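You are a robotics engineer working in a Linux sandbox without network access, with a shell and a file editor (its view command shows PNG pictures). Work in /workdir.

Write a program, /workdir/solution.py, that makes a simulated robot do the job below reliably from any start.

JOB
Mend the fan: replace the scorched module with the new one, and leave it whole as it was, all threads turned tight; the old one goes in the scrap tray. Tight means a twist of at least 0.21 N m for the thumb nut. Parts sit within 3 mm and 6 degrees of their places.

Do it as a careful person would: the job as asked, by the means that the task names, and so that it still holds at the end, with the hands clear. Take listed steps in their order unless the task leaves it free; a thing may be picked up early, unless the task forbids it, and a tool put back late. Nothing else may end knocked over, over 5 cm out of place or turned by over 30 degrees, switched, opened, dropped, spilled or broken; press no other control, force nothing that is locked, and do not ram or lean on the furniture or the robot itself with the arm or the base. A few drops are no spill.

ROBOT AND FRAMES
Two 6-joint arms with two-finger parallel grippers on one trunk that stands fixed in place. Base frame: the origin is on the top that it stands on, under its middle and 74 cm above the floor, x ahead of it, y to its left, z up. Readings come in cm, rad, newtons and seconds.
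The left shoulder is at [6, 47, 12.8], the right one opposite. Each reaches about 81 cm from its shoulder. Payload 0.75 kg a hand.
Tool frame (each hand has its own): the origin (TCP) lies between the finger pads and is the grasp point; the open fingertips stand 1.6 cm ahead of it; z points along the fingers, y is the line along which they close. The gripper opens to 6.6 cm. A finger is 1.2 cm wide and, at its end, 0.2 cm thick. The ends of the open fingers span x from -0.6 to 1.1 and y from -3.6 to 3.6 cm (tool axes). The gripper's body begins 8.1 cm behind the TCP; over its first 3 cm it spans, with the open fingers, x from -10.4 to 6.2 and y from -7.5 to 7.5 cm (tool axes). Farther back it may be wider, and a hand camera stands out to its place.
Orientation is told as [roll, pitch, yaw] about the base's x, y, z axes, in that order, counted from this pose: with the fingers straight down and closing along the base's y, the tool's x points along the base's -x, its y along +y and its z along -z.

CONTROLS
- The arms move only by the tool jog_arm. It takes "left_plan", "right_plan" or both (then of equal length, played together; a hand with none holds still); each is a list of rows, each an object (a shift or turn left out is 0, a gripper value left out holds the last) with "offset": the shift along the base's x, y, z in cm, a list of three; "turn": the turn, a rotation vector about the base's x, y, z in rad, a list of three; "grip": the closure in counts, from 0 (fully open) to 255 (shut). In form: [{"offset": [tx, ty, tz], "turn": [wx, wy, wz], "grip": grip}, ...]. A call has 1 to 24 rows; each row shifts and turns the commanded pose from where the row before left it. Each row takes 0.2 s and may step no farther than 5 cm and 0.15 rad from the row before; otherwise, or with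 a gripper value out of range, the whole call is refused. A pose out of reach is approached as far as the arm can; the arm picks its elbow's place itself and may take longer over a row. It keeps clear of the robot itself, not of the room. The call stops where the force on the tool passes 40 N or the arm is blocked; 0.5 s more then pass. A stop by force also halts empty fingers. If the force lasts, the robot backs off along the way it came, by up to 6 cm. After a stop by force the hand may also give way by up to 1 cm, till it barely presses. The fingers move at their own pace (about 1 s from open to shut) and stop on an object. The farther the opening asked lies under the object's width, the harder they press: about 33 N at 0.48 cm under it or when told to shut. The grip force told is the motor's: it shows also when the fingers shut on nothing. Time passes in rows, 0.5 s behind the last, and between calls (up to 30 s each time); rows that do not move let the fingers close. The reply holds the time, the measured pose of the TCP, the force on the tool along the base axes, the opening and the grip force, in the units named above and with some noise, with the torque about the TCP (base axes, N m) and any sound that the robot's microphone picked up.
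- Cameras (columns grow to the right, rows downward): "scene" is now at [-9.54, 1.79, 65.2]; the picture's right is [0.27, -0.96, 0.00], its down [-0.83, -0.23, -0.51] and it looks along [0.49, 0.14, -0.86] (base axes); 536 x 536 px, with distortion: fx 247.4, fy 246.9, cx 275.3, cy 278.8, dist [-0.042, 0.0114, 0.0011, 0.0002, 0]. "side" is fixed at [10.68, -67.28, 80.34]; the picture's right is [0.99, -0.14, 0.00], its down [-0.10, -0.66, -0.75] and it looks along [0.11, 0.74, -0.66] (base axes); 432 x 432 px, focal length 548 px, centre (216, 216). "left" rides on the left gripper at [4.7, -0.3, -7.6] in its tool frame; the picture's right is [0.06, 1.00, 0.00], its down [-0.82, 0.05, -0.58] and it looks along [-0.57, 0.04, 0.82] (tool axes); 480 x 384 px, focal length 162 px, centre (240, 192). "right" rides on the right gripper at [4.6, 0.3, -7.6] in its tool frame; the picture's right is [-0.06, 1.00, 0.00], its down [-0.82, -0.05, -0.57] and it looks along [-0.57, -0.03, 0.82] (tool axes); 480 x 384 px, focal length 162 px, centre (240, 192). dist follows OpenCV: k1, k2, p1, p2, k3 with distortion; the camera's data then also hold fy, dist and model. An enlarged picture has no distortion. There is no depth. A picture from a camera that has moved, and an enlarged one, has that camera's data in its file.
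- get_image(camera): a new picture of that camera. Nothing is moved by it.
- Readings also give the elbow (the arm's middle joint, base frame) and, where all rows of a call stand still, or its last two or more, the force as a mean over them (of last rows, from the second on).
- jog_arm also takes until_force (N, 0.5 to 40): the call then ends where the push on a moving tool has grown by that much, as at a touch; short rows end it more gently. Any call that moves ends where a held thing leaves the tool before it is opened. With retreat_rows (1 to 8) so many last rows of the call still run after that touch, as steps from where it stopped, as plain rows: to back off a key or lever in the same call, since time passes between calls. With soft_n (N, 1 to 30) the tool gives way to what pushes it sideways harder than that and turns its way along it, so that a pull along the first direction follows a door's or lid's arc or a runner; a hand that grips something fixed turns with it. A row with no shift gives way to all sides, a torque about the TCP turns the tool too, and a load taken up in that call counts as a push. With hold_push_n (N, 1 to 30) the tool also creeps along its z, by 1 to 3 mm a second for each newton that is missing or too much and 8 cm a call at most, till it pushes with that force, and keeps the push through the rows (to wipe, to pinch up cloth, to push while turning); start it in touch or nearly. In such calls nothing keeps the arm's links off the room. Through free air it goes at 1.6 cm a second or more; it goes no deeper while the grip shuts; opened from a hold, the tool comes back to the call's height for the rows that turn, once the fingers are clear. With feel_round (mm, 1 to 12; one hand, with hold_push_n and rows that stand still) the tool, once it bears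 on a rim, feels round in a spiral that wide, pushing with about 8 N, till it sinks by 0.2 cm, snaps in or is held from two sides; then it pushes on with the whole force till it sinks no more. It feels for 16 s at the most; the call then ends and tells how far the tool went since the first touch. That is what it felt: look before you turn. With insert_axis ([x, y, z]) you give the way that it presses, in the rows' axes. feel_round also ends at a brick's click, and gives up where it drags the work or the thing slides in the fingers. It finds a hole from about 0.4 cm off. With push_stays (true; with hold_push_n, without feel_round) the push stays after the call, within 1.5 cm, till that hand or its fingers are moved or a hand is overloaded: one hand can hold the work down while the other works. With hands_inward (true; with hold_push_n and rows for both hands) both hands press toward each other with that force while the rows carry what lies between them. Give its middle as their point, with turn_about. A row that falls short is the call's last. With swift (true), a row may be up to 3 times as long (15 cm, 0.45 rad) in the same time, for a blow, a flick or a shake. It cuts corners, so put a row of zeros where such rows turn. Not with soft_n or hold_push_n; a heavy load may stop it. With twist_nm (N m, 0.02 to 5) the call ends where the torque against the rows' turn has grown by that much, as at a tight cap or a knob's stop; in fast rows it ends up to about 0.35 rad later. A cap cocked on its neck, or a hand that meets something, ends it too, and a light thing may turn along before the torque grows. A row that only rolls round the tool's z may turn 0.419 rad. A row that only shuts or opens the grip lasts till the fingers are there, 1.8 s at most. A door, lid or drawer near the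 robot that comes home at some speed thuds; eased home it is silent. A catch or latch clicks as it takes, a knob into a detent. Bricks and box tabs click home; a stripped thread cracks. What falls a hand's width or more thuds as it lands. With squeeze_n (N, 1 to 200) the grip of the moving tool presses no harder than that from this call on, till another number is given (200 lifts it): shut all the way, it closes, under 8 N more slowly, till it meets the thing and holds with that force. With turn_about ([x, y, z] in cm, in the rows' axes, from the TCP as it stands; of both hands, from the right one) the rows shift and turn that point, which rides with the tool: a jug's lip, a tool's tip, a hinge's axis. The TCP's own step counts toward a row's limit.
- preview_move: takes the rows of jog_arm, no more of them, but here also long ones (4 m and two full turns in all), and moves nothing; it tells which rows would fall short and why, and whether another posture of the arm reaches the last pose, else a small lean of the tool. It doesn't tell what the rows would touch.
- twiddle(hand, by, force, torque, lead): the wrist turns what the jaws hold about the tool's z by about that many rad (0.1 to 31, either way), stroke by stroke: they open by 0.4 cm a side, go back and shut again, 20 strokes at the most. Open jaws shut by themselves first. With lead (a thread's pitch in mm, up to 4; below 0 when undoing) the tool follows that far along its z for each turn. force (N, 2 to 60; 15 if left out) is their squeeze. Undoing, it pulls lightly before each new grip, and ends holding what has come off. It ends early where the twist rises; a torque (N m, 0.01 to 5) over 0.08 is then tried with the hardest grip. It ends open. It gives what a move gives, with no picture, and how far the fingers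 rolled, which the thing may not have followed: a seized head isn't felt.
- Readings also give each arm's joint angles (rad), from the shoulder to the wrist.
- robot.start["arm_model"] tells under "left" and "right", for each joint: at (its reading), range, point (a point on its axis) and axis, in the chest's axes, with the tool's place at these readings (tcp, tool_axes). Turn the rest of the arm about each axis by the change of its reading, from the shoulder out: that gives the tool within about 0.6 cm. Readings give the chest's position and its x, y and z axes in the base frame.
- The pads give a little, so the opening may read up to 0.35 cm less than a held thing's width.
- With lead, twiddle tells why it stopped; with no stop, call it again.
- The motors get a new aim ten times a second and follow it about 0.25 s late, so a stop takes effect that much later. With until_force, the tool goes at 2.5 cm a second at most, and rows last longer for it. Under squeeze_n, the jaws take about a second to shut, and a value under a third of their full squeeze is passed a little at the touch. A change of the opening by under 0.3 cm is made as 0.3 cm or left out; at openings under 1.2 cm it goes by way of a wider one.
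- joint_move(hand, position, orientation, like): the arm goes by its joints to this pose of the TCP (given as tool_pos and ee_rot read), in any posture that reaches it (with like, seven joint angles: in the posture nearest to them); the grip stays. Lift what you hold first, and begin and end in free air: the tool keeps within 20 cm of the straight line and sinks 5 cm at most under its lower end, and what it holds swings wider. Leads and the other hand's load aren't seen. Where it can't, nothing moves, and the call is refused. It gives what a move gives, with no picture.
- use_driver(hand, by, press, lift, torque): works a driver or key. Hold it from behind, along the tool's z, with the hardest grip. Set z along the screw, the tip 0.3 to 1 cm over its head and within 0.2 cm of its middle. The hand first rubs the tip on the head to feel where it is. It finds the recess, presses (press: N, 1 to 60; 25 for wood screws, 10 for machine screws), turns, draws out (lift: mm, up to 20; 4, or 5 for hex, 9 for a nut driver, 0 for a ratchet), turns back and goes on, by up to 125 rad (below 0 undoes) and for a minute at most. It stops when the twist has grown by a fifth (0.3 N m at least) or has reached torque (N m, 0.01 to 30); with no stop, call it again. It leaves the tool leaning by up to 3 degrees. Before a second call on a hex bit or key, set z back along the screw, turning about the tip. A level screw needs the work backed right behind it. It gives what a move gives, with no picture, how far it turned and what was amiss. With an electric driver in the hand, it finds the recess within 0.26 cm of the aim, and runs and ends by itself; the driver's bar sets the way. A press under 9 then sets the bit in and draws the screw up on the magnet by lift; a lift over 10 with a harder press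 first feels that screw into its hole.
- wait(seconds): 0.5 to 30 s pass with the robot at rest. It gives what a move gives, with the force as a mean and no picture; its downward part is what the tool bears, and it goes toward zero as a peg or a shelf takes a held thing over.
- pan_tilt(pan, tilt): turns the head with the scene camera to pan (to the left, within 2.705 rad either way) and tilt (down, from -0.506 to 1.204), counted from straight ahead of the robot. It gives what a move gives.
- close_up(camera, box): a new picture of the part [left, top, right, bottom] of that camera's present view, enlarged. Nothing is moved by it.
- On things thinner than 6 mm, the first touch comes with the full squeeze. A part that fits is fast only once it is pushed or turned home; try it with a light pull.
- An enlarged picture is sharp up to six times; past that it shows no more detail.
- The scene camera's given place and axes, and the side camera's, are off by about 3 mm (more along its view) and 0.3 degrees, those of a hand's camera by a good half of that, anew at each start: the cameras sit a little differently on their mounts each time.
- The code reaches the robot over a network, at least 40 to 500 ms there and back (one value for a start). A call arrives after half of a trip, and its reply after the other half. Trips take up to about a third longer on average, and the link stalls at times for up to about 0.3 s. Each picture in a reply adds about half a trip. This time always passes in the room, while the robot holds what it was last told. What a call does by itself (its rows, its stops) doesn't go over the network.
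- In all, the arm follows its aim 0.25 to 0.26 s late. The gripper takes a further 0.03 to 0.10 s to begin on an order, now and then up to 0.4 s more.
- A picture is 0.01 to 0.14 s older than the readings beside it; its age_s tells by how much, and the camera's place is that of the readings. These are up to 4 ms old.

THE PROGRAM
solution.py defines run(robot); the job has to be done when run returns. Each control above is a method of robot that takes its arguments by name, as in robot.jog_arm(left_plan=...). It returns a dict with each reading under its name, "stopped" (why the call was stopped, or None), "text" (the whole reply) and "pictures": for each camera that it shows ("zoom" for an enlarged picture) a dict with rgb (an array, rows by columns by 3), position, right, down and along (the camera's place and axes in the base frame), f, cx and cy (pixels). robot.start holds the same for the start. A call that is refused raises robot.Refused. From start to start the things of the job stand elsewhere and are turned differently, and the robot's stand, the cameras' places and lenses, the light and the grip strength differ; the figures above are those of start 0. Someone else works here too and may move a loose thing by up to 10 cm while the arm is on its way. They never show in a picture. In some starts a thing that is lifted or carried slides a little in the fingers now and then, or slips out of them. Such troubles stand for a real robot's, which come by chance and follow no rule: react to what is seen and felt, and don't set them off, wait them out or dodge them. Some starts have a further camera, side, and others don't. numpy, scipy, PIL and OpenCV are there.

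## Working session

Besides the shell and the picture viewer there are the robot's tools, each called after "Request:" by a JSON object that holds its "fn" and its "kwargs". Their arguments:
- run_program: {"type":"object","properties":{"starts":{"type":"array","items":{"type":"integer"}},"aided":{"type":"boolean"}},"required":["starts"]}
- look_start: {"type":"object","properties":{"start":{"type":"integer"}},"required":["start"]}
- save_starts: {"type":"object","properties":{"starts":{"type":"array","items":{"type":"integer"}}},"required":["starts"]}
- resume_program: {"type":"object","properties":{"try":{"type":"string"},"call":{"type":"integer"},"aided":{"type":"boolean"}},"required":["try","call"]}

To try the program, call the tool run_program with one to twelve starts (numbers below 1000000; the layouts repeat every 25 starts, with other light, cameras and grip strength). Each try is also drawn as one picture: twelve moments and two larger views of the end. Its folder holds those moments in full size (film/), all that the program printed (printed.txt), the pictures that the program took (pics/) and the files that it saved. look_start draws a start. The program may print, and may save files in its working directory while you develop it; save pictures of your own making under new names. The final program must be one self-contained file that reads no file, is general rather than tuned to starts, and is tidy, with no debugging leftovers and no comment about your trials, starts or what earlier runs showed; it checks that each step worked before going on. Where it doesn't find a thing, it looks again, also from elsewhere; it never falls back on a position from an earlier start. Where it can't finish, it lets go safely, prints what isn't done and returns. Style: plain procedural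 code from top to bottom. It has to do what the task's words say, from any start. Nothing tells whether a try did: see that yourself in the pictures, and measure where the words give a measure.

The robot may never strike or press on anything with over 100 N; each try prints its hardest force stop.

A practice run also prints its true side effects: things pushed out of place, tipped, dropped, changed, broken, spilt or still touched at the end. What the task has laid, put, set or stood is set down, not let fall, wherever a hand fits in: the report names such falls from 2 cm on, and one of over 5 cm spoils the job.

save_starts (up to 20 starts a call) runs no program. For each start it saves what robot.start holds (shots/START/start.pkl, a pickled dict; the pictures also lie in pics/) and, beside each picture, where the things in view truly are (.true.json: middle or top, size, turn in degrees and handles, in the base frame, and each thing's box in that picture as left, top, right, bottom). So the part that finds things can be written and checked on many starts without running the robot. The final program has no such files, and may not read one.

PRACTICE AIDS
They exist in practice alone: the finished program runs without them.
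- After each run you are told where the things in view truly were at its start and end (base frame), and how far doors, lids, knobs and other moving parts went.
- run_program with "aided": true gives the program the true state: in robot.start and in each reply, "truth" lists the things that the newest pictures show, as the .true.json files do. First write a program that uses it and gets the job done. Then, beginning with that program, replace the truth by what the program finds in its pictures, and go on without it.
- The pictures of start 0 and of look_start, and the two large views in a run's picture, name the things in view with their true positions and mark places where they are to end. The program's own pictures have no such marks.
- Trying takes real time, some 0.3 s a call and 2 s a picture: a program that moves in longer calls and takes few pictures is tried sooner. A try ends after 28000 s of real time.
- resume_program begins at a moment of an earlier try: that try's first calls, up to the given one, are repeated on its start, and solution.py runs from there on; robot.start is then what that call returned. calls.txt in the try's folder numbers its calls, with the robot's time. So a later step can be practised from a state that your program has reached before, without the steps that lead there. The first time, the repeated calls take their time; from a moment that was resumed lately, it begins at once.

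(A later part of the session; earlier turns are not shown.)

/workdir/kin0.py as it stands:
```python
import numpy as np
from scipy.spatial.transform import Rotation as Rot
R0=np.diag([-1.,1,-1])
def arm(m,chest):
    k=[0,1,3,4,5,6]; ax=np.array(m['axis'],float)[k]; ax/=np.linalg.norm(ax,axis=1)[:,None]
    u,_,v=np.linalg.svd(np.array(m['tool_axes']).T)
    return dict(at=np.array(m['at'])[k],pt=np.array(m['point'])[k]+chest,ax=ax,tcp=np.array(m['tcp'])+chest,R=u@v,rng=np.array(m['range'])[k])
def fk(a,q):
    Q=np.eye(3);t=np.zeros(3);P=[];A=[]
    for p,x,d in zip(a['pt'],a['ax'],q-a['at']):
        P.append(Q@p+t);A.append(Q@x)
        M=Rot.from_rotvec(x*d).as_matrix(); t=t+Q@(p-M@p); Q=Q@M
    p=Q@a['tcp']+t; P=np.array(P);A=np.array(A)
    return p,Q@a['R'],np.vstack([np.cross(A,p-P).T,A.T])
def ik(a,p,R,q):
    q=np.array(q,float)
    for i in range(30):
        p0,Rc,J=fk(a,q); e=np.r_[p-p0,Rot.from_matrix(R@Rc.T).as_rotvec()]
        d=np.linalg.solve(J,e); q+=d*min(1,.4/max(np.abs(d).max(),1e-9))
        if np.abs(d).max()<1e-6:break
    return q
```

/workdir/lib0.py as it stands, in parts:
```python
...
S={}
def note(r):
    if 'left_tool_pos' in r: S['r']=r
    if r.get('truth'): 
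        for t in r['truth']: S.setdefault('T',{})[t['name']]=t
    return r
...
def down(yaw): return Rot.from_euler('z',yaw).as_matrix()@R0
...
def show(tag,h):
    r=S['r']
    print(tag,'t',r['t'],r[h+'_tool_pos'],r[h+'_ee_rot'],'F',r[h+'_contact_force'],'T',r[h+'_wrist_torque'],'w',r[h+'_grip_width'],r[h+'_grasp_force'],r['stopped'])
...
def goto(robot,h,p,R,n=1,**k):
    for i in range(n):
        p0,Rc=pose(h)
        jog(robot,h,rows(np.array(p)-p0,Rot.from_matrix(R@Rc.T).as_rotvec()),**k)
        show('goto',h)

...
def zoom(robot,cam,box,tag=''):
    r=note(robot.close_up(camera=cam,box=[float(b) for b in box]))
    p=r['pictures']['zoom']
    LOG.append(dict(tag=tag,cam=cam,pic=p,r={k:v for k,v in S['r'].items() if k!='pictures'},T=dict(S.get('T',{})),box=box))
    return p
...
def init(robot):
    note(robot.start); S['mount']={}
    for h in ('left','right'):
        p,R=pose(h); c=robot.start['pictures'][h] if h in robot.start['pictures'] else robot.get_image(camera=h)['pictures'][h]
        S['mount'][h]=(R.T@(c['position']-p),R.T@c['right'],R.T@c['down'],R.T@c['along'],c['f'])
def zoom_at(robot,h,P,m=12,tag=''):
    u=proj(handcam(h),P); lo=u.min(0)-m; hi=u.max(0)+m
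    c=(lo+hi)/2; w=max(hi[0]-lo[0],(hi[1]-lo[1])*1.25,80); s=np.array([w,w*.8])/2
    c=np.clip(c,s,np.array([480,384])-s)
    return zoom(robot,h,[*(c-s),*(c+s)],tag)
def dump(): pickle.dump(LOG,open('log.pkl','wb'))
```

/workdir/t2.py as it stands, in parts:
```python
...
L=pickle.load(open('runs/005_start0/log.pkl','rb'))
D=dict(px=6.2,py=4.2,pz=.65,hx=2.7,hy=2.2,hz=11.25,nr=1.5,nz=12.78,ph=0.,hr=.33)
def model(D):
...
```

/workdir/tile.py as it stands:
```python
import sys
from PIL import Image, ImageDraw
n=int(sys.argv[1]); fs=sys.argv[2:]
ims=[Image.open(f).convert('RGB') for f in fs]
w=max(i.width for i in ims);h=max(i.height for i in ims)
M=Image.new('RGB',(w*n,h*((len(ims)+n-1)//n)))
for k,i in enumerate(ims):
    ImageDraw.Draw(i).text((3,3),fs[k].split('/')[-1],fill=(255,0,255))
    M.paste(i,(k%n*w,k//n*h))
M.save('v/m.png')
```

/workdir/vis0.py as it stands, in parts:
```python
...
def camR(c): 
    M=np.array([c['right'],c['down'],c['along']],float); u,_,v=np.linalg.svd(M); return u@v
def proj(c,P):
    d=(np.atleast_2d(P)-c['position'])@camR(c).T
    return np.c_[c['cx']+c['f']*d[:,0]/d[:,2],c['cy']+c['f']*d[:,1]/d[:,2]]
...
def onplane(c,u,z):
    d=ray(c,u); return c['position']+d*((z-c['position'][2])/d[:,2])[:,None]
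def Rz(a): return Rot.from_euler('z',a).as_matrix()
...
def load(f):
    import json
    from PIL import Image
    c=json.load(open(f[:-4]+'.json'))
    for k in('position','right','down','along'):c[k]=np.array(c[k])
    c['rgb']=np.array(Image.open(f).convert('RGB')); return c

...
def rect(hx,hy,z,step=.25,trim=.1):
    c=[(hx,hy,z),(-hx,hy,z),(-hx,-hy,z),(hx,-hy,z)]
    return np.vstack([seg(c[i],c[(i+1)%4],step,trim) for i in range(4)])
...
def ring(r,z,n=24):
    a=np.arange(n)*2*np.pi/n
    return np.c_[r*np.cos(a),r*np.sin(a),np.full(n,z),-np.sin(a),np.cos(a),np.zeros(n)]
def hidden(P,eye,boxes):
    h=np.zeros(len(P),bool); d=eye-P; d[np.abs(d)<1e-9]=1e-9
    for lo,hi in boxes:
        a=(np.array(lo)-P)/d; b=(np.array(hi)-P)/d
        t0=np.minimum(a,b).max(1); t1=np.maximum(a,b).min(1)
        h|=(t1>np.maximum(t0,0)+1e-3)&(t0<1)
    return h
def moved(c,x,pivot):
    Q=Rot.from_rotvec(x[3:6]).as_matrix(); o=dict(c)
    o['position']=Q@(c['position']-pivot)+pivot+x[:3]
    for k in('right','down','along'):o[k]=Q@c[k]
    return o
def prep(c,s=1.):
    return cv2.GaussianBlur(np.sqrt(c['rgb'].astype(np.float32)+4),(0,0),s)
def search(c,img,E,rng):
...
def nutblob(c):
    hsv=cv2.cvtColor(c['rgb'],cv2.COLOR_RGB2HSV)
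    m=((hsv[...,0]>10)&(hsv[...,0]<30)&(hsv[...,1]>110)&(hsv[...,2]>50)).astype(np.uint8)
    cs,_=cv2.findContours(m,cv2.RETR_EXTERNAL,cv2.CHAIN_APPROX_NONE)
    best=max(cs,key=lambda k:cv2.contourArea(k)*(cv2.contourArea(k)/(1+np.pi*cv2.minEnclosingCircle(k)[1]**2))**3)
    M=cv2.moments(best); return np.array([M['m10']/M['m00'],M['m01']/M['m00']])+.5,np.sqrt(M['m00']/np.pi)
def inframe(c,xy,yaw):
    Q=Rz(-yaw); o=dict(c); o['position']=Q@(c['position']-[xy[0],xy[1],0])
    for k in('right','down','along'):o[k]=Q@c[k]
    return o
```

View /workdir/v/m.png

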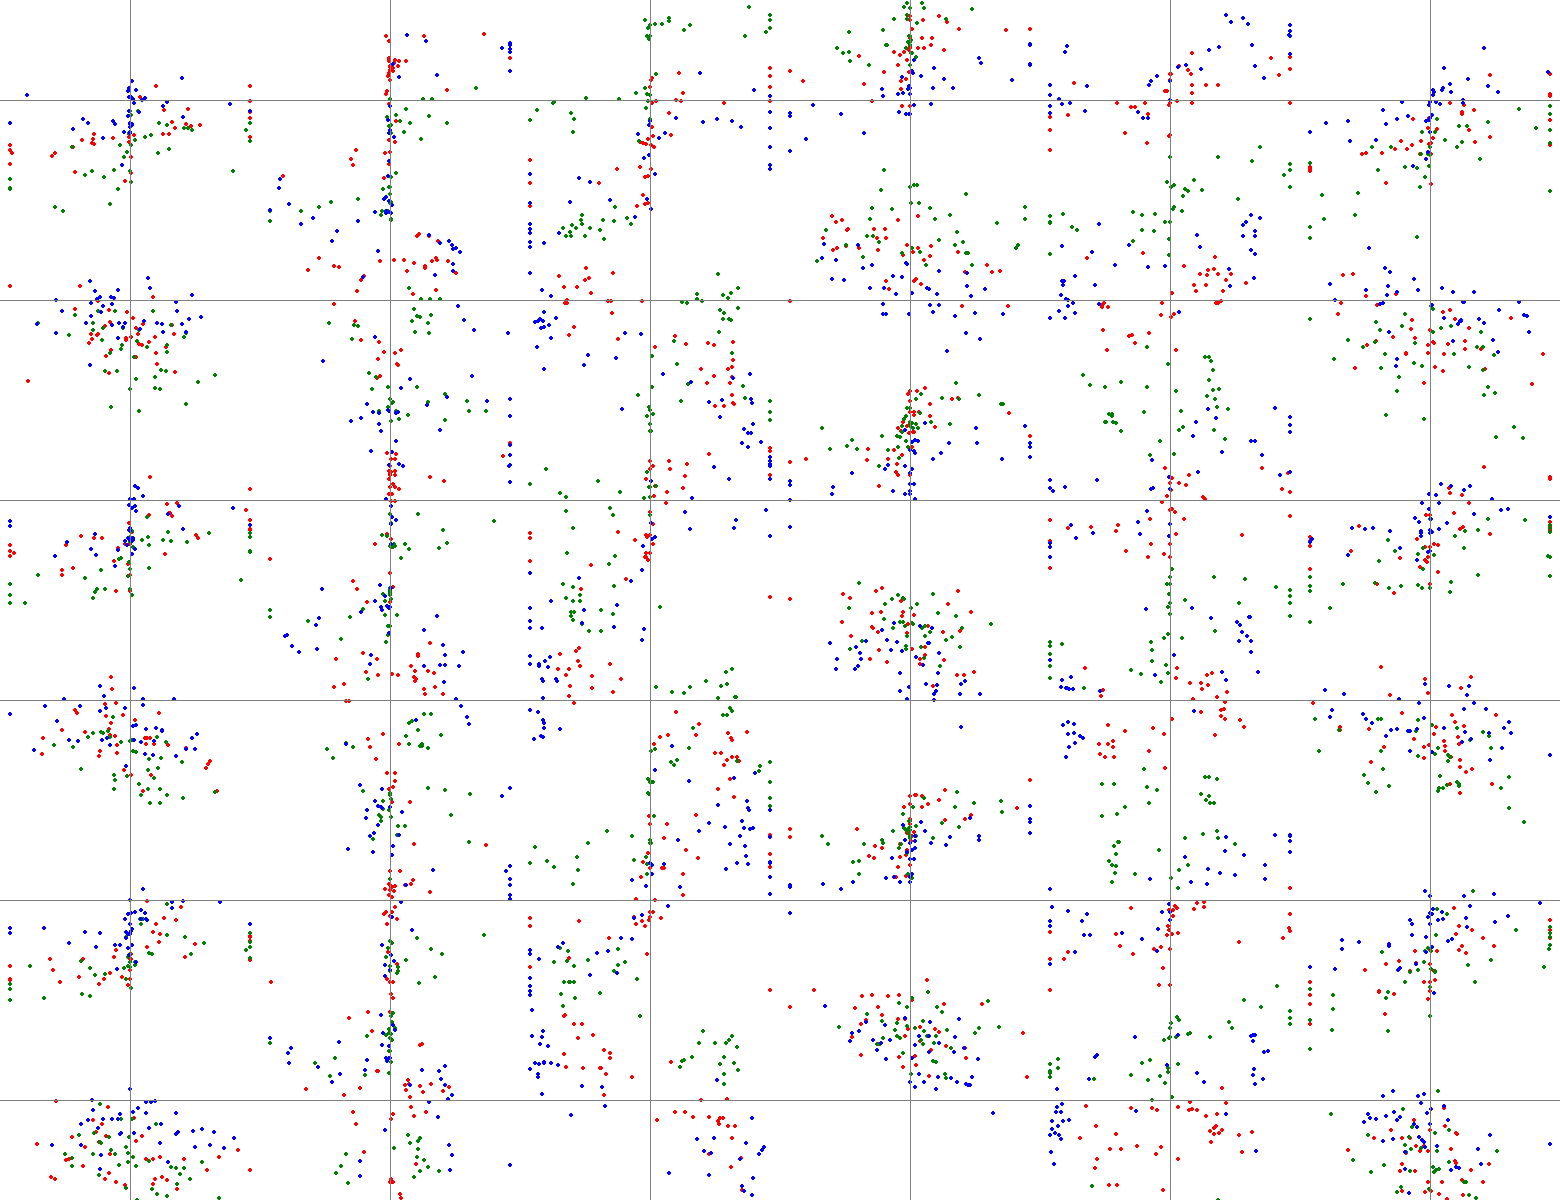

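```bash
cd /workdir; cat > t4.py <<'E'
from kin0 import *
import pickle
np.set_printoptions(precision=1,suppress=True,linewidth=200,formatter={'float':lambda x:'%6.1f'%x})
m,out=pickle.load(open(f'runs/006_start0/mv.pkl','rb')); a=arm(m['left'],np.array([0.01,0,12.8]))
def pose(r): return np.array(r['left_tool_pos']),Rot.from_euler('xyz',r['left_ee_rot']).as_matrix()@R0
pc,Rc=pose(out[0][1]); ql=a['at']; qcl=ql
for pl,r in out[1:42]:
    for w in pl: pc=pc+w.get('offset',[0,0,0]); Rc=Rot.from_rotvec(w.get('turn',[0,0,0])).as_matrix()@Rc
    qr=np.array(r['left_joint angles'])[[0,1,3,4,5,6]]
    q=ik(a,*pose(r),qr); qc=ik(a,pc,Rc,q)
    J=fk(a,q)[2].copy();J[:3]/=100
    tau=J.T@np.r_[r['left_contact_force'],r['left_wrist_torque']]
    k=[0,1,2,4]
    print(len(pl),'dc',((qc-qcl)*1000)[k],'dq',((q-ql)*1000)[k],'lag',((qc-q)*1000)[k],'tau',tau[k],(pc-pose(r)[0])*10)
    ql=q;qcl=qc
E
python3 t4.py
```

```text
7 dc [ 575.3  132.7  243.9 -388.8] dq [ 572.9  125.6  244.1 -386.0] lag [   2.4    7.1   -0.2   -2.8] tau [  -0.2   -1.0   -1.2    0.0] [  -0.1   -1.7   -2.2]
1 dc [   8.6    0.4  -21.7   13.9] dq [   8.6    1.2   -4.2    6.0] lag [   2.4    6.2  -17.6    5.1] tau [  -0.6    0.3    2.1    0.9] [   1.5   -3.0    3.3]
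1 dc [  -8.6   -0.4   21.7  -13.9] dq [  -0.4    0.1    6.2   -8.3] lag [  -5.7    5.7   -2.2   -0.5] tau [   0.0   -0.8   -1.2   -0.2] [   0.5   -1.0   -1.2]
1 dc [ -16.9   -6.9   14.4  -19.9] dq [ -16.0   -0.4   11.1  -14.9] lag [  -6.7   -0.7    1.2   -5.6] tau [  -0.0   -0.8   -1.9   -0.5] [   0.8   -0.4   -0.1]
1 dc [  16.9    6.9  -14.4   19.9] dq [  13.9   -0.4   -0.6   11.8] lag [  -3.6    6.5  -12.6    2.5] tau [  -0.1    0.8    2.0    0.6] [   1.6   -2.3    1.7]
3 dc [  63.9  -54.9   99.0  -71.5] dq [  66.4  -35.8   84.2  -60.6] lag [  -6.2  -12.6    2.2   -8.4] tau [   0.0   -0.1   -2.7   -1.5] [   0.3    0.0    3.2]
3 dc [ -63.9   54.9  -99.0   71.5] dq [ -59.4   31.3  -79.1   56.0] lag [ -10.6   11.0  -17.7    7.1] tau [   0.1    0.4    2.4    1.1] [   3.4   -1.6    1.8]
3 dc [  -1.4   -1.6    3.0    4.4] dq [  -5.7    3.0   -3.5    7.2] lag [  -6.3    6.4  -11.2    4.4] tau [  -0.0    0.6    2.6    1.1] [   3.0   -0.3    1.3]
1 dc [  -0.0    0.0   -0.0    0.0] dq [  -0.2   -0.3    0.3   -0.0] lag [  -6.1    6.7  -11.5    4.4] tau [   0.1    0.2    1.6    0.7] [   3.0   -0.4    1.3]
3 dc [   1.4    1.6   -3.0   -4.4] dq [   1.2    1.5   -1.7   -1.6] lag [  -5.9    6.7  -12.8    1.6] tau [  -0.2    0.7    2.6    1.2] [   2.0   -2.3    1.7]
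1 dc [ -28.0   -1.8   27.1  -55.2] dq [ -25.0   -0.1    9.7  -45.3] lag [  -8.9    4.9    4.5   -8.4] tau [   0.1   -1.2   -1.2    0.1] [   1.5   -0.2   -2.9]
1 dc [  28.0    1.8  -27.1   55.2] dq [  23.2   -0.2  -11.1   41.6] lag [  -4.1    7.0  -11.5    5.2] tau [   0.2    0.7    2.5    1.0] [   1.4   -1.5    1.2]
1 dc [   9.6   -1.2    2.9    3.3] dq [  11.1    0.9   -1.3    3.0] lag [  -5.6    4.9   -7.3    5.6] tau [  -0.2    0.2    1.2    0.3] [   0.8   -0.5    0.6]
1 dc [  -9.6    1.2   -2.9   -3.3] dq [  -1.7    0.8   -3.2    2.4] lag [ -13.5    5.3   -7.0   -0.1] tau [  -0.5    0.5    2.6    1.2] [   3.2   -0.0    0.4]
3 dc [  54.2   -1.0  -23.9   40.7] dq [  43.6   -0.2  -17.1   36.4] lag [  -2.9    4.4  -13.8    4.2] tau [   0.0    0.9    2.6    0.9] [   1.4   -2.0    2.6]
3 dc [ -54.2    1.0   23.9  -40.7] dq [ -48.7   -0.0   10.4  -34.1] lag [  -8.4    5.5   -0.2   -2.4] tau [  -0.1   -0.7   -1.3   -0.2] [   0.9   -0.6   -1.7]
3 dc [ -21.8    6.2   -9.3    9.2] dq [ -18.2    5.2   -2.3    7.2] lag [ -12.0    6.5   -7.2   -0.5] tau [   0.2   -0.1    1.9    1.1] [   2.2   -1.1    0.1]
1 dc [  -0.0   -0.0    0.0   -0.0] dq [   0.2   -0.2    0.2   -0.0] lag [ -12.2    6.7   -7.4   -0.4] tau [  -0.1    0.1    2.1    1.1] [   2.3   -1.1    0.1]
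3 dc [  21.8   -6.2    9.3   -9.2] dq [  11.3   -1.0    2.1   -7.3] lag [  -1.7    1.5   -0.2   -2.3] tau [  -0.1   -0.5   -0.3    0.1] [   0.3   -0.6   -0.4]
1 dc [ -84.5  -12.2    1.5  -15.9] dq [ -78.7   -1.8    7.0  -17.6] lag [  -7.5   -8.9   -5.8   -0.5] tau [   0.1    0.1   -2.6   -1.5] [   0.4   -0.3    4.7]
1 dc [  84.5   12.2   -1.5   15.9] dq [  77.2   -0.0   -0.7    7.4] lag [  -0.2    3.3   -6.6    7.9] tau [  -0.2   -0.4   -1.0   -0.6] [  -0.3   -0.4    0.9]
1 dc [  14.9  -12.1    8.6    1.9] dq [  18.7   -0.1   -0.1    7.3] lag [  -4.0   -8.7    2.2    2.5] tau [   0.1   -0.1   -2.3   -1.8] [  -1.3    1.3    2.1]
1 dc [ -14.9   12.1   -8.6   -1.9] dq [ -12.4   -0.5    1.4   -0.9] lag [  -6.5    3.9   -7.9    1.6] tau [  -0.2   -0.4    0.2    0.6] [   1.4   -1.1    1.1]
3 dc [  22.5   16.9  -76.0   53.4] dq [  20.4   19.1  -73.9   55.4] lag [  -4.4    1.7  -10.0   -0.5] tau [  -0.1    0.7    2.7    1.1] [   0.4   -2.5    2.5]
3 dc [ -22.5  -16.9   76.0  -53.4] dq [ -18.9   -2.1   62.1  -48.9] lag [  -7.9  -13.1    3.9   -5.0] tau [   0.2   -0.2   -2.9   -1.6] [   0.6    1.8    3.0]
3 dc [ -27.5  -10.2    4.7   -9.3] dq [ -26.1  -12.4    8.6  -13.1] lag [  -9.3  -10.8   -0.0   -1.2] tau [  -0.1    0.1   -2.7   -1.6] [  -0.2    0.8    3.5]
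1 dc [  -0.0    0.0   -0.0    0.0] dq [   0.2   -0.2    0.5   -0.3] lag [  -9.5  -10.7   -0.6   -0.8] tau [   0.0    0.1   -2.7   -1.6] [  -0.1    0.8    3.6]
3 dc [  27.5   10.2   -4.7    9.3] dq [  19.5   -1.4    0.9    7.3] lag [  -1.5    1.0   -6.1    1.2] tau [  -0.3    0.3    0.8    0.0] [   0.6   -1.0    1.5]
1 dc [ -17.7    7.2  -67.8   17.3] dq [ -11.8    2.6  -60.0   16.0] lag [  -7.3    5.6  -13.9    2.4] tau [   0.0    0.5    1.8    0.8] [   1.8   -2.2    2.4]
1 dc [  17.7   -7.2   67.8  -17.3] dq [  15.1    1.9   48.5   -7.8] lag [  -4.7   -3.5    5.4   -7.1] tau [   0.0   -0.5   -2.0   -0.8] [  -0.1   -0.0   -0.5]
1 dc [ -12.9  -19.3   18.6   -5.8] dq [ -11.9  -13.0   24.5  -11.7] lag [  -5.7   -9.8   -0.6   -1.2] tau [   0.2   -0.2   -2.7   -1.4] [  -0.4    0.4    3.3]
1 dc [  12.9   19.3  -18.6    5.8] dq [  12.9   -1.2   -1.7    0.3] lag [  -5.7   10.7  -17.4    4.3] tau [  -0.2    0.6    2.7    1.4] [   2.5   -2.9    1.8]
3 dc [  46.1  -30.5   13.4   36.2] dq [  42.4  -11.4    0.5   33.6] lag [  -2.0   -8.4   -4.5    6.9] tau [  -0.0    0.2   -2.4   -1.9] [  -0.8    1.0    3.9]
3 dc [ -46.1   30.5  -13.4  -36.2] dq [ -39.2   11.4   -0.7  -32.1] lag [  -8.8   10.7  -17.1    2.8] tau [  -0.1    0.4    2.6    1.8] [   2.9   -2.9    1.7]
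3 dc [ -10.9  -16.0   21.3   -9.0] dq [ -12.5    1.7    0.5   -0.3] lag [  -7.2   -6.9    3.7   -5.9] tau [  -0.2   -0.2   -2.0   -1.0] [   0.0    0.3    1.1]
1 dc [   0.0    0.0    0.0   -0.0] dq [  -0.2   -0.3    0.3   -0.0] lag [  -7.0   -6.7    3.4   -5.9] tau [   0.1   -0.4   -2.1   -0.9] [   0.0    0.2    1.1]
3 dc [  10.9   16.0  -21.3    9.0] dq [   3.4   -0.5   -2.2   -0.2] lag [   0.5    9.8  -15.8    3.3] tau [   0.1    0.7    2.6    1.3] [   1.4   -3.5    1.6]
8 dc [ 455.2 -129.2  191.0  -67.8] dq [ 459.5  -99.3  161.1  -45.2] lag [  -3.8  -20.1   14.1  -19.4] tau [  -0.2    0.0   -2.2   -1.4] [  -1.4    0.6    1.4]
1 dc [ -17.7    1.0   45.0  -83.6] dq [  -8.6   -0.4   47.1  -82.7] lag [ -12.9  -18.7   12.0  -20.3] tau [   0.1    0.1   -2.4   -1.3] [   0.7    0.1    1.9]
1 dc [  17.7   -1.0  -45.0   83.6] dq [  12.9    0.3  -32.4   74.0] lag [  -8.1  -20.0   -0.5  -10.7] tau [  -0.0    0.8    1.2   -0.0] [   0.2   -0.8    5.7]
1 dc [   7.0    0.9   -9.5   -4.0] dq [   5.1   -0.7  -10.2    3.9] lag [  -6.2  -18.4    0.2  -18.5] tau [   0.3    1.1    1.5    0.3] [   0.5   -2.2    5.1]
```

```bash
cd /workdir; python3 - <<'E'
s=open('t2.py').read()
s=s.replace("nr=1.5,nz=12.78,ph=0.","nr=1.55,nz=12.72,ph=np.pi/12").replace("pz=.65,hx=2.7,hy=2.2,hz=11.25","pz=.55,hx=2.7,hy=2.2,hz=11.25")
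open('t2.py','w').write(s)
E
python3 t2.py; python3 - <<'E'
from PIL import Image
im=Image.open('/workdir/v/m.png'); im.crop((0,384,960,768)).resize((1728,691),Image.LANCZOS).save('/workdir/v/m.png')
E
```

```text
[ 0.87  0.08  0.    1.43 -0.    1.63  0.63] rot [-3.1   0.52 -0.61] tcp [-0.98 -0.03 -0.12] res 0.35 214
[0.88 0.09 0.   1.62 0.   1.43 0.63] rot [-3.03  0.94  0.03] tcp [-0.71  0.02 -0.16] res 0.37 215
[0.87 0.11 0.   1.69 0.   1.35 0.63] rot [-2.33  3.33  0.66] tcp [-0.45 -0.06 -0.11] res 0.32 192
[ 0.87  0.1   0.    1.62 -0.    1.43  0.62] rot [-3.01  1.05  0.05] tcp [-0.7  -0.03 -0.16] res 0.40 214
[ 0.87  0.09  0.    1.61  0.    1.44 -0.15] rot [-2.47  2.92  0.19] tcp [-0.41 -0.1  -0.03] res 0.25 219
[ 0.87  0.09  0.    1.62  0.01  1.44 -0.95] rot [-2.48  2.73  0.49] tcp [-0.38 -0.11 -0.04] res 0.33 215
[ 0.88  0.1   0.    1.69 -0.    1.35 -0.94] rot [-2.36  2.83  0.6 ] tcp [-0.32 -0.05 -0.1 ] res 0.26 219
[ 0.88  0.1   0.    1.62 -0.    1.44 -0.94] rot [-2.42  2.85  0.41] tcp [-0.36 -0.08 -0.07] res 0.23 219
[ 0.87  0.09  0.    1.61  0.    1.44 -1.75] rot [-2.04  3.78  0.15] tcp [-0.21 -0.19 -0.07] res 0.34 229
[ 0.88  0.09  0.    1.62 -0.    1.44 -0.93] rot [-2.37  2.88  0.25] tcp [-0.33 -0.07 -0.03] res 0.22 218
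[ 0.88  0.09  0.    1.61 -0.01  1.44  0.64] rot [-2.99  1.01  0.01] tcp [-0.71 -0.   -0.15] res 0.37 214
[ 0.88  0.09  0.    1.62 -0.    1.43  1.36] rot [-3.05  0.51  0.16] tcp [-0.74 -0.1  -0.09] res 0.27 219
[ 0.88  0.09  0.    1.62 -0.    1.44  2.21] rot [-2.4   2.43  0.09] tcp [-0.55 -0.23 -0.02] res 0.31 243
[0.87 0.09 0.   1.69 0.   1.35 2.2 ] rot [-2.43  2.46  0.47] tcp [-0.5  -0.2  -0.06] res 0.32 225
[0.87 0.09 0.   1.62 0.   1.43 2.2 ] rot [-0.98  2.08  0.01] tcp [-0.59 -0.41 -0.12] res 0.31 239
[0.87 0.1  0.   1.61 0.   1.43 0.62] rot [-3.02  0.98  0.04] tcp [-0.7   0.   -0.16] res 0.40 213
[ 0.89 -0.09  0.    1.84 -0.    1.4   0.65] rot [-2.24  3.    0.38] tcp [-0.6  -0.11 -0.05] res 0.13 212
[0.87 0.09 0.   1.61 0.   1.44 0.63] rot [-3.04  0.94  0.02] tcp [-0.68 -0.03 -0.16] res 0.41 212
[ 0.76  0.09  0.    1.61 -0.    1.44  0.52] rot [-2.8   2.52  0.21] tcp [-0.36 -0.13 -0.07] res 0.27 214
[0.87 0.09 0.   1.63 0.   1.43 0.62] rot [-2.61  2.66  0.23] tcp [-0.53 -0.07 -0.07] res 0.42 193
[ 0.98  0.11  0.    1.59 -0.    1.44  0.74] rot [-2.21  2.94  0.22] tcp [-0.62 -0.04 -0.13] res 0.23 151
[0.87 0.09 0.   1.62 0.   1.43 0.63] rot [-3.04  0.9   0.04] tcp [-0.7  -0.04 -0.17] res 0.39 212
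{'pz': np.float64(0.666), 'hx': np.float64(2.714), 'hy': np.float64(2.201), 'hz': np.float64(11.236), 'nr': np.float64(1.568), 'ph': np.float64(0.254)} 0.2783819352842567
```

View /workdir/v/m.png

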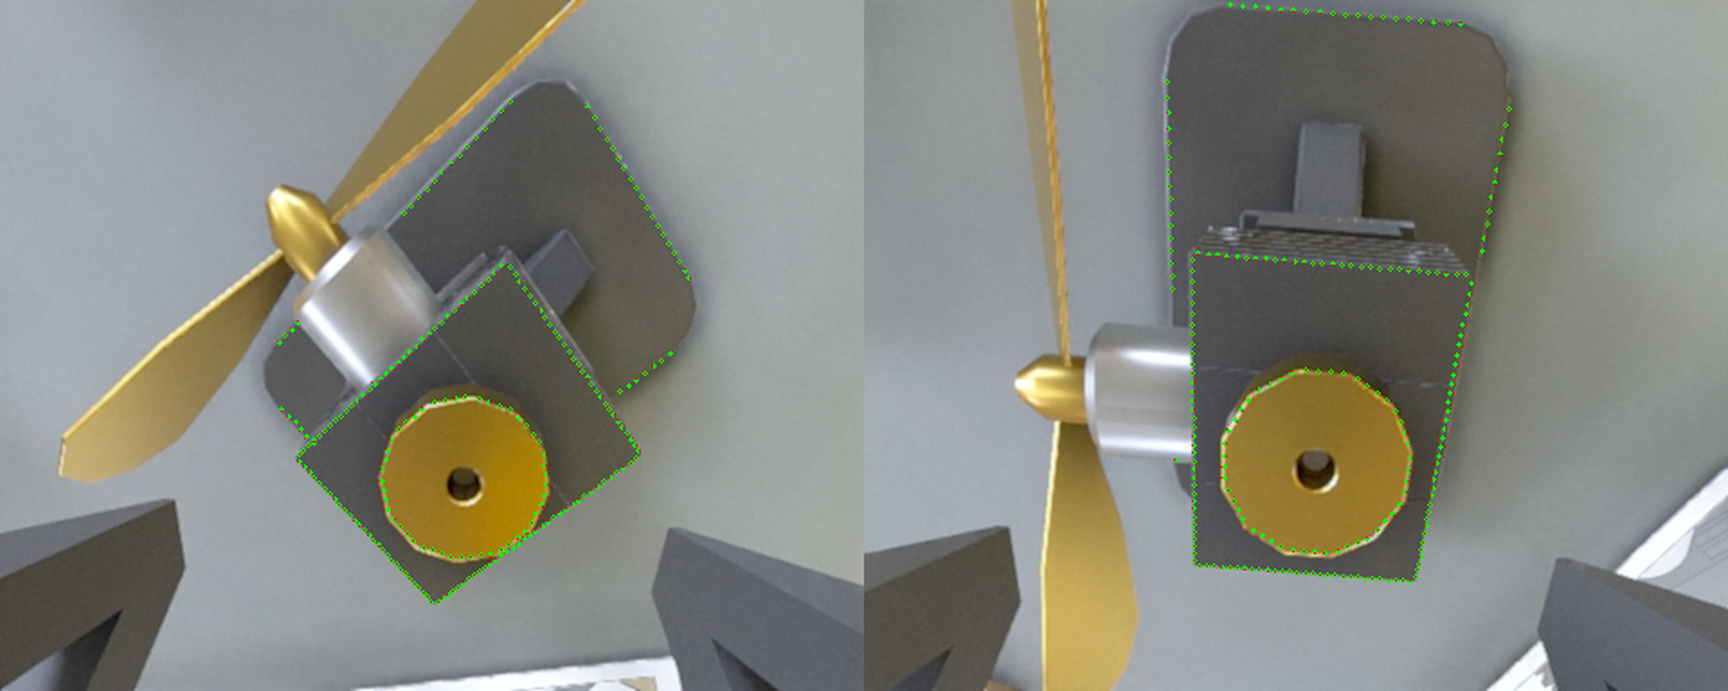

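```bash
cd /workdir; cat > lib1.py <<'E'
BOX=[((-2.68,-2.18,5.5),(2.68,2.18,11.2)),((-1.45,-1.45,11.25),(1.45,1.45,12.7)),((-1.2,-4.3,8),(1.2,-2,10.4)),((-7.6,-5.6,7.8),(7.6,-4.3,10.4))]
def fitfan(pic,xy,yaw,h):
    piv=np.array([0,0,12.8])
    c=inframe(pic,xy,yaw); c0=c
    u,r=nutblob(c); p=onplane(c,u,12.6)[0]
    c=moved(c,np.r_[-p[0],-p[1],0,0,0,0],piv)
    img=prep(c); E=np.vstack([rect(6.2,4.2,.62,.3,1.5),rect(2.7,2.2,11.25,.15),ring(1.53,12.72,40)]); E=E[~hidden(E[:,:3],c['position'],BOX)]
    for rng in(20,14,10,6,4,3,2):
        q,n,ok,b=search(c,img,E,rng)
        f=lambda x:(((proj(moved(c,x,piv),E[:,:3])-q)*n).sum(1))[ok]
        s=least_squares(f,np.zeros(6),loss='cauchy',f_scale=max(rng/5,.5)); c=moved(c,s.x,piv)
    W=Rz(yaw); Q=W@camR(c).T@camR(c0)@W.T
    t=W@c['position']+[xy[0],xy[1],0]-Q@pic['position']
    S['E']=(Q,t); p,R=pose(h)
    print('fit rot',np.round(np.degrees(Rot.from_matrix(Q).as_rotvec()),2),'tcp err',np.round(Q@p+t-p,2),'true tcp',np.round(Q@p+t,2),'z',np.round((Q@R)[:,2],3),'res %.2f'%np.median(np.abs(s.fun)))
def aim(robot,h,p,R,n=2,**k):
    Q,t=S['E']; goto(robot,h,Q.T@(np.array(p)-t),Q.T@R,n,**k)
def tr(*names):
    for n in names or ('stove fan foot','stove fan head','thumb nut'):
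        t=S['T'].get(n)
        if t: print('   ',n,t['centre'],t['yaw'],t['tilt'],t['foot_top_z'])
def extra(r):
    print('   >>',[l for l in r['text'].split('\n') if not l.startswith(('left_','right_','chest','head pan','t:'))])
def scene(robot,P,w=60,cam='scene'):
    c=robot.start['pictures'].get(cam) or robot.get_image(camera=cam)['pictures'][cam]
    u=proj(c,np.array(P,float))[0]
    return zoom(robot,cam,[u[0]-w,u[1]-w,u[0]+w,u[1]+w])
E
cat > mk.sh <<'E'
cat lib0.py vis0.py lib1.py exp.py > solution.py
E
cat > exp.py <<'E'
def run(robot):
    init(robot)
    h='left'
    n=np.array(S['T']['thumb nut']['centre']); yaw=np.radians(S['T']['thumb nut']['yaw']); n[2]=0
    P=np.array([[x,y,0] for x in(-6.2,6.2) for y in(-4.2,4.2)]+[[x,y,12.8] for x in(-2.5,2.5) for y in(-2.5,2.5)])@Rz(yaw).T+n
    R=down(yaw)
    goto(robot,h,n+[0,0,22],R,1)
    goto(robot,h,n+[0,0,18],R,1)
    fitfan(zoom_at(robot,h,P),n,yaw,h)
    aim(robot,h,n+[0,0,16],R,3)
    fitfan(zoom_at(robot,h,P),n,yaw,h)
    aim(robot,h,n+[0,0,13.2],R,4,)
    fitfan(zoom_at(robot,h,P),n,yaw,h)
    scene(robot,n+[0,0,10],50,'side')
    r=note(robot.twiddle(hand=h,by=-6.3,force=15,lead=-1.0)); show('tw',h); extra(r)
    zoom_at(robot,h,P); scene(robot,n+[0,0,10],50,'side'); tr()
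    r=note(robot.twiddle(hand=h,by=-6.3,force=30,lead=-1.0,torque=0.6)); show('tw',h); extra(r)
    zoom_at(robot,h,P); scene(robot,n+[0,0,10],50,'side'); tr()
    dump()
E
sh mk.sh
```

```text
(no output)
```

Request:
{"fn": "run_program", "kwargs": {"starts": [0], "aided": true}}

```text
start 0: the program ran to its end; ended at 89 s after 19 calls; force stops 0; side effects: none; picture: runs/007_start0/film.png
truly, at the start (base frame, cm): stove fan foot middle [30.6, 17.6, 6.1], turned -104.0 degrees; new module middle [13.4, 6.2, 1.7], turned -118.0 degrees; stove fan head middle [28.9, 18.0, 9.0], turned -104.0 degrees; thumb nut middle [30.6, 17.6, 12.0], turned -104.0 degrees; scrap top [13.3, 28.8, 0.4], turned -146.0 degrees; left curio cabinet left door middle [50.7, -62.7, 26.0], turned to 0.0 degrees (shut 0.0, open 100.0); green swivel arm middle [49.1, 42.1, 1.2], turned -45.0 degrees; scrap tray middle [13.3, 28.8, 1.1], turned -146.0 degrees; stove fan leaflet middle [36.7, -8.6, 13.3], turned -134.0 degrees; blue swivel arm middle [55.5, 48.4, 1.2], turned -45.0 degrees; tower knob middle [48.7, 61.0, 1.2], turned -135.0 degrees
truly, at the end (base frame, cm): stove fan foot middle [30.7, 17.7, 6.1], turned -102.0 degrees; new module middle [13.4, 6.2, 1.7], turned -118.0 degrees; stove fan head middle [29.0, 18.1, 9.0], turned -102.0 degrees; thumb nut middle [30.7, 17.7, 12.2], turned -102.0 degrees; scorched module middle [30.7, 17.7, 6.5], turned -102.0 degrees; scrap top [13.3, 28.8, 0.4], turned -146.0 degrees; scrap tray middle [13.3, 28.8, 1.1], turned -146.0 degrees; module rest middle [13.4, 6.2, 0.7], turned -118.0 degrees; stove fan leaflet middle [36.7, -8.6, 13.3], turned -134.0 degrees; left curio cabinet left door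 middle [50.7, -62.7, 26.0], turned to 0.0 degrees (shut 0.0, open 100.0); green swivel arm middle [49.1, 42.1, 1.2], turned -45.0 degrees; blue swivel arm middle [55.5, 48.4, 1.2], turned -45.0 degrees
truly, parts that move: left curio cabinet left door turns from 0 (shut) to 100 (open) degrees: 0 at the start, 0 to 0 on the way, 0 at the end
goto t 3.2 [30.37, 17.91, 21.94] [-0.021, 0.003, -1.812] F [-4.5, 6.6, -2.6] T [0.13, 0.26, -0.02] w 6.61 0.0 None
goto t 4.2 [30.75, 17.48, 18.35] [0.008, -0.009, -1.817] F [1.8, 0.9, 4.6] T [0.12, 0.18, -0.03] w 6.61 0.0 None
fit rot [-2.45  2.81  0.31] tcp err [-0.35 -0.09 -0.02] true tcp [30.4  17.39 18.33] z [-0.043 -0.053 -0.998] res 0.23
goto t 5.3 [30.98, 17.72, 16.07] [0.035, 0.047, -1.822] F [0.1, 0.1, 2.9] T [0.15, 0.23, -0.02] w 6.61 0.2 None
goto t 6.2 [31.06, 17.74, 15.86] [0.037, 0.056, -1.822] F [-1.3, 2.6, 1.1] T [-0.17, 0.03, 0.0] w 6.61 0.0 None
goto t 7.0 [31.08, 17.75, 15.85] [0.037, 0.058, -1.822] F [-0.2, 0.1, -0.3] T [-0.22, -0.03, 0.02] w 6.61 0.0 None
fit rot [-2.26  2.97  0.51] tcp err [-0.35 -0.01 -0.16] true tcp [30.73 17.74 15.69] z [-0.002  0.008 -1.   ] res 0.22
goto t 8.0 [31.04, 17.7, 13.81] [0.045, 0.049, -1.825] F [0.4, -1.3, 2.8] T [0.11, 0.24, 0.02] w 6.61 0.0 None
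goto t 8.8 [31.06, 17.67, 13.24] [0.039, 0.054, -1.822] F [-0.4, 0.2, 2.5] T [0.06, 0.02, -0.02] w 6.61 0.1 None
goto t 9.6 [31.11, 17.71, 13.23] [0.038, 0.054, -1.821] F [-0.1, 0.0, 1.7] T [-0.04, -0.03, 0.0] w 6.61 0.0 None
goto t 10.5 [31.13, 17.73, 13.11] [0.04, 0.052, -1.819] F [2.8, -3.0, 3.3] T [0.18, 0.21, 0.04] w 6.61 0.0 None
fit rot [-1.74  2.8   0.71] tcp err [-0.38 -0.02 -0.23] true tcp [30.75 17.71 12.88] z [ 0.002  0.01  -1.   ] res 0.36
tw t 38.9 [31.08, 17.72, 13.08] [-0.035, -0.056, 1.321] F [-1.2, 1.7, -0.1] T [0.05, 0.09, 0.02] w 4.55 0.0 None
   >> ['fingers rolled: -6.301', 'strokes: 3']
    stove fan foot [30.7, 17.7, 6.1] -103.0 0 [0.0, 12.2]
    stove fan head [29.0, 18.1, 9.0] -103.0 0 [6.8, 11.3]
    thumb nut [30.7, 17.7, 12.1] -104.0 0 [11.3, 12.9]
tw t 88.3 [31.13, 17.94, 13.53] [-0.039, -0.049, 1.382] F [0.9, 0.0, 0.2] T [0.13, 0.15, 0.04] w 6.61 0.0 None
   >> ['fingers rolled: -6.301', 'strokes: 3']
    stove fan foot [30.7, 17.7, 6.1] -102.0 0 [0.0, 12.2]
    stove fan head [29.0, 18.1, 9.0] -102.0 0 [6.8, 11.3]
    thumb nut [30.7, 17.7, 12.2] -102.0 0 [11.4, 13.0]
```

```bash
cd /workdir; ls -l --time-style=full-iso solution.py runs/007_start0; python3 tile.py 4 runs/007_start0/pics/*zoom.png
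```

```text
-rw-r--r-- 1 agent agent 9319 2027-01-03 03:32:18.064169837 +0000 solution.py

runs/007_start0:
total 5200
-rw-r--r-- 1 agent agent     331 1970-01-01 00:00:00.000000000 +0000 calls.txt
drwxr-xr-x 2 agent agent    4096 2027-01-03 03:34:20.646312042 +0000 film
-rw-r--r-- 1 agent agent  810826 1970-01-01 00:00:00.000000000 +0000 film.png
-rw-r--r-- 1 agent agent 4481837 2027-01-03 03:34:10.450311669 +0000 log.pkl
drwxr-xr-x 2 agent agent    4096 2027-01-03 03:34:10.445118949 +0000 pics
-rw-r--r-- 1 agent agent    2033 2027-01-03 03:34:10.446311669 +0000 printed.txt
-rw-r--r-- 1 agent agent    9319 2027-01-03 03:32:32.388333353 +0000 solution.py
```

View /workdir/v/m.png

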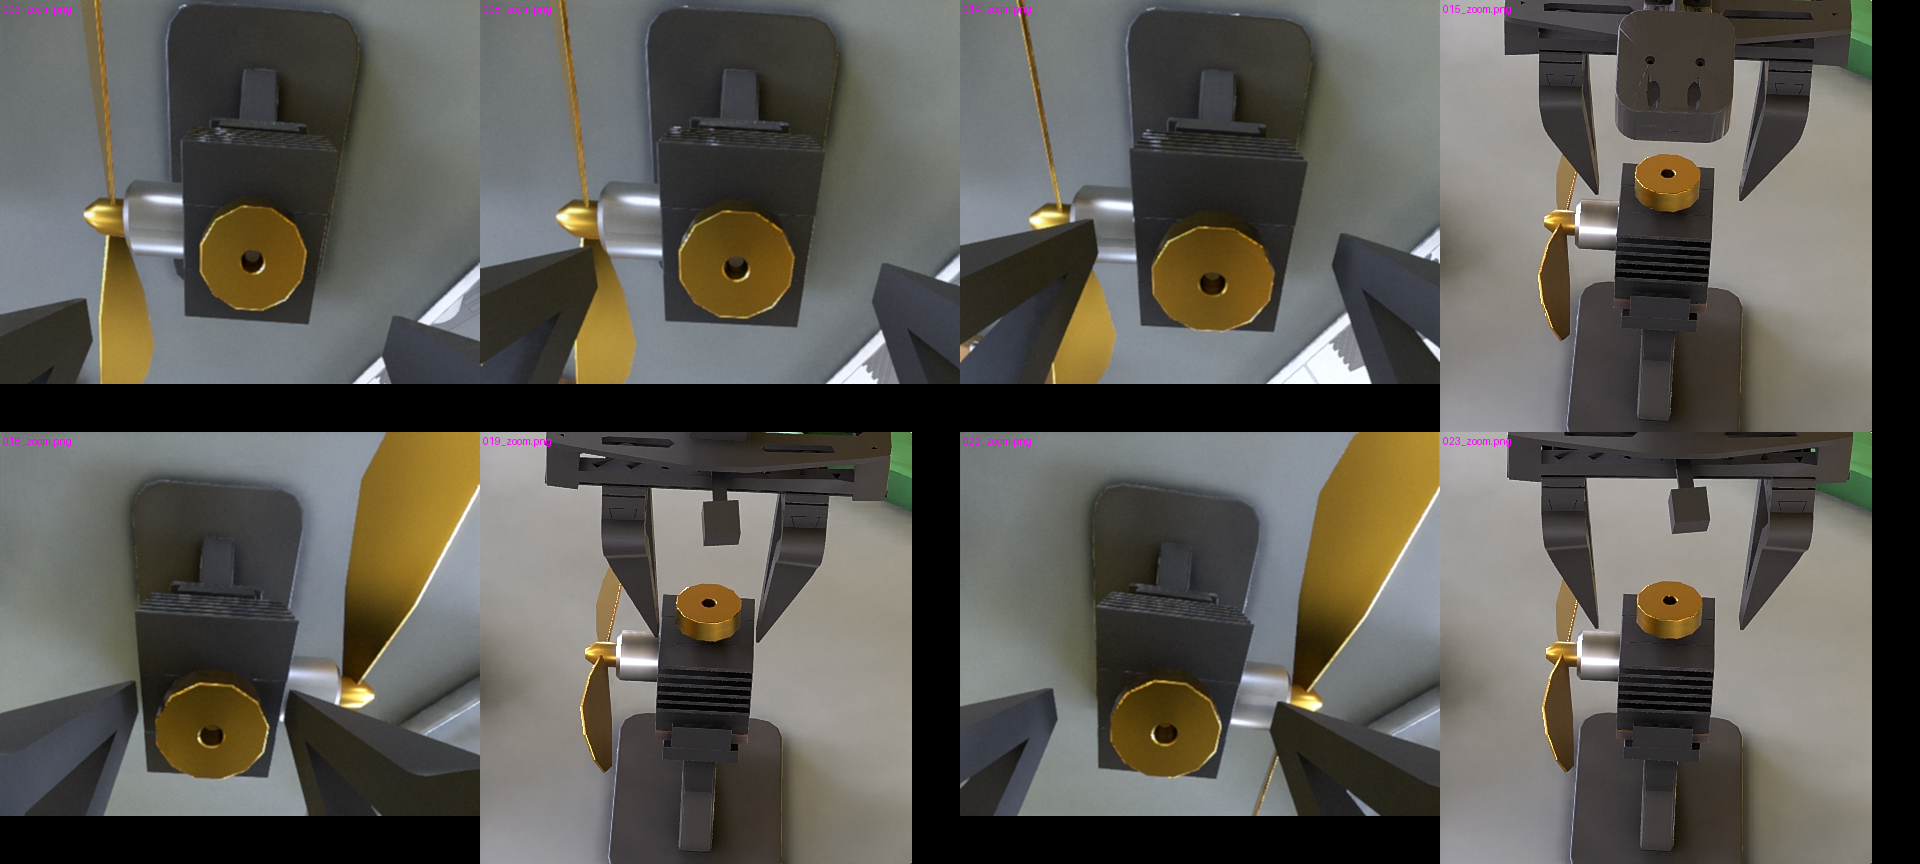

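```bash
cd /workdir; cat runs/007_start0/calls.txt | tail -8; ls -l --time-style=full-iso runs/006_start*/solution.py runs/006_start*/mv.pkl; cat > exp.py <<'E'
def run(robot):
    init(robot)
    h='left'
    n=np.array([30.7,17.7,0]); yaw=np.radians(-102)
    P=np.array([[x,y,0] for x in(-6.2,6.2) for y in(-4.2,4.2)]+[[x,y,13.8] for x in(-2.5,2.5) for y in(-2.5,2.5)])@Rz(yaw).T+n
    show('s',h)
    for i in range(3):
        r=note(robot.twiddle(hand=h,by=-25,force=15,lead=-1.0)); show('tw',h); extra(r)
        zoom_at(robot,h,P); scene(robot,n+[0,0,10],50,'side'); tr()
        if S['r'][h+'_grip_width']<3.3: break
    dump()
E
sh mk.sh
```

```text
12 10.6 s close_up
13 10.8 s close_up
14 38.9 s twiddle
15 39.0 s close_up
16 39.1 s close_up
17 88.3 s twiddle
18 88.4 s close_up
19 88.5 s close_up
-rw-r--r-- 1 agent agent 71458 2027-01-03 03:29:23.664036942 +0000 runs/006_start0/mv.pkl
-rw-r--r-- 1 agent agent  3266 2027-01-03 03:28:15.308284127 +0000 runs/006_start0/solution.py
-rw-r--r-- 1 agent agent 71668 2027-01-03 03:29:25.975943434 +0000 runs/006_start13/mv.pkl
-rw-r--r-- 1 agent agent  3266 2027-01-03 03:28:11.326923664 +0000 runs/006_start13/solution.py
-rw-r--r-- 1 agent agent 71598 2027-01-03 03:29:32.759314090 +0000 runs/006_start9/mv.pkl
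-rw-r--r-- 1 agent agent  3266 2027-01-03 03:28:15.908781651 +0000 runs/006_start9/solution.py
```

Request:
{"fn": "resume_program", "kwargs": {"try": "runs/007_start0", "call": 17, "aided": true}}

```text
start 0: the program ran to its end; ended at 342 s after 14 calls; force stops 0; side effects: none; picture: runs/008_start0/film.png
truly, at the start (base frame, cm): stove fan foot middle [30.6, 17.6, 6.1], turned -104.0 degrees; new module middle [13.4, 6.2, 1.7], turned -118.0 degrees; stove fan head middle [28.9, 18.0, 9.0], turned -104.0 degrees; thumb nut middle [30.6, 17.6, 12.0], turned -104.0 degrees; scrap top [13.3, 28.8, 0.4], turned -146.0 degrees; left curio cabinet left door middle [50.7, -62.7, 26.0], turned to 0.0 degrees (shut 0.0, open 100.0); green swivel arm middle [49.1, 42.1, 1.2], turned -45.0 degrees; scrap tray middle [13.3, 28.8, 1.1], turned -146.0 degrees; stove fan leaflet middle [36.7, -8.6, 13.3], turned -134.0 degrees; blue swivel arm middle [55.5, 48.4, 1.2], turned -45.0 degrees; tower knob middle [48.7, 61.0, 1.2], turned -135.0 degrees
truly, at the end (base frame, cm): stove fan foot middle [31.1, 18.3, 6.1], turned -99.0 degrees; new module middle [13.4, 6.2, 1.7], turned -118.0 degrees; stove fan head middle [29.4, 18.5, 9.0], turned -99.0 degrees; thumb nut middle [31.1, 18.3, 12.6], turned -113.0 degrees; scorched module middle [31.1, 18.3, 6.5], turned -99.0 degrees; scrap top [13.3, 28.8, 0.4], turned -146.0 degrees; scrap tray middle [13.3, 28.8, 1.1], turned -146.0 degrees; module rest middle [13.4, 6.2, 0.7], turned -118.0 degrees; stove fan leaflet middle [36.7, -8.6, 13.3], turned -134.0 degrees; left curio cabinet left door middle [50.7, -62.7, 26.0], turned to 0.0 degrees (shut 0.0, open 100.0); green swivel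 arm middle [49.1, 42.1, 1.2], turned -45.0 degrees; blue swivel arm middle [55.5, 48.4, 1.2], turned -45.0 degrees
truly, parts that move: left curio cabinet left door turns from 0 (shut) to 100 (open) degrees: 0 at the start, 0 to 0 on the way, 0 at the end
s t 88.3 [31.15, 17.94, 13.57] [-0.038, -0.049, 1.382] F [1.8, -1.0, 1.4] T [0.15, 0.15, 0.05] w 6.61 0.1 None
tw t 171.4 [31.34, 18.04, 13.56] [-0.045, -0.016, 1.834] F [0.9, -1.5, 1.5] T [0.13, 0.16, 0.03] w 6.58 0.1 None
   >> ['fingers rolled: -9.774', 'strokes: 4']
    stove fan foot [31.0, 17.8, 6.1] -102.0 0 [0.0, 12.2]
    stove fan head [29.3, 18.1, 9.0] -101.0 0 [6.8, 11.3]
    thumb nut [31.0, 17.8, 12.3] 98.0 0 [11.5, 13.1]
tw t 258.4 [31.3, 18.46, 13.84] [-0.047, 0.003, 1.862] F [1.1, -0.2, 1.2] T [0.19, 0.16, -0.01] w 6.55 0.0 None
   >> ['fingers rolled: -8.639', 'strokes: 4']
    stove fan foot [31.0, 18.2, 6.1] -100.0 0 [0.0, 12.2]
    stove fan head [29.2, 18.5, 9.0] -100.0 0 [6.8, 11.3]
    thumb nut [31.0, 18.2, 12.5] -129.0 0 [11.7, 13.3]
tw t 341.6 [31.41, 18.72, 13.27] [-0.033, 0.004, 1.648] F [1.6, -2.5, 1.8] T [0.06, 0.13, 0.03] w 6.55 0.1 None
   >> ['fingers rolled: -6.685', 'strokes: 4']
    stove fan foot [31.1, 18.3, 6.1] -99.0 0 [0.0, 12.2]
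    stove fan head [29.4, 18.5, 9.0] -99.0 0 [6.8, 11.3]
    thumb nut [31.1, 18.3, 12.6] -113.0 0 [11.8, 13.4]
```

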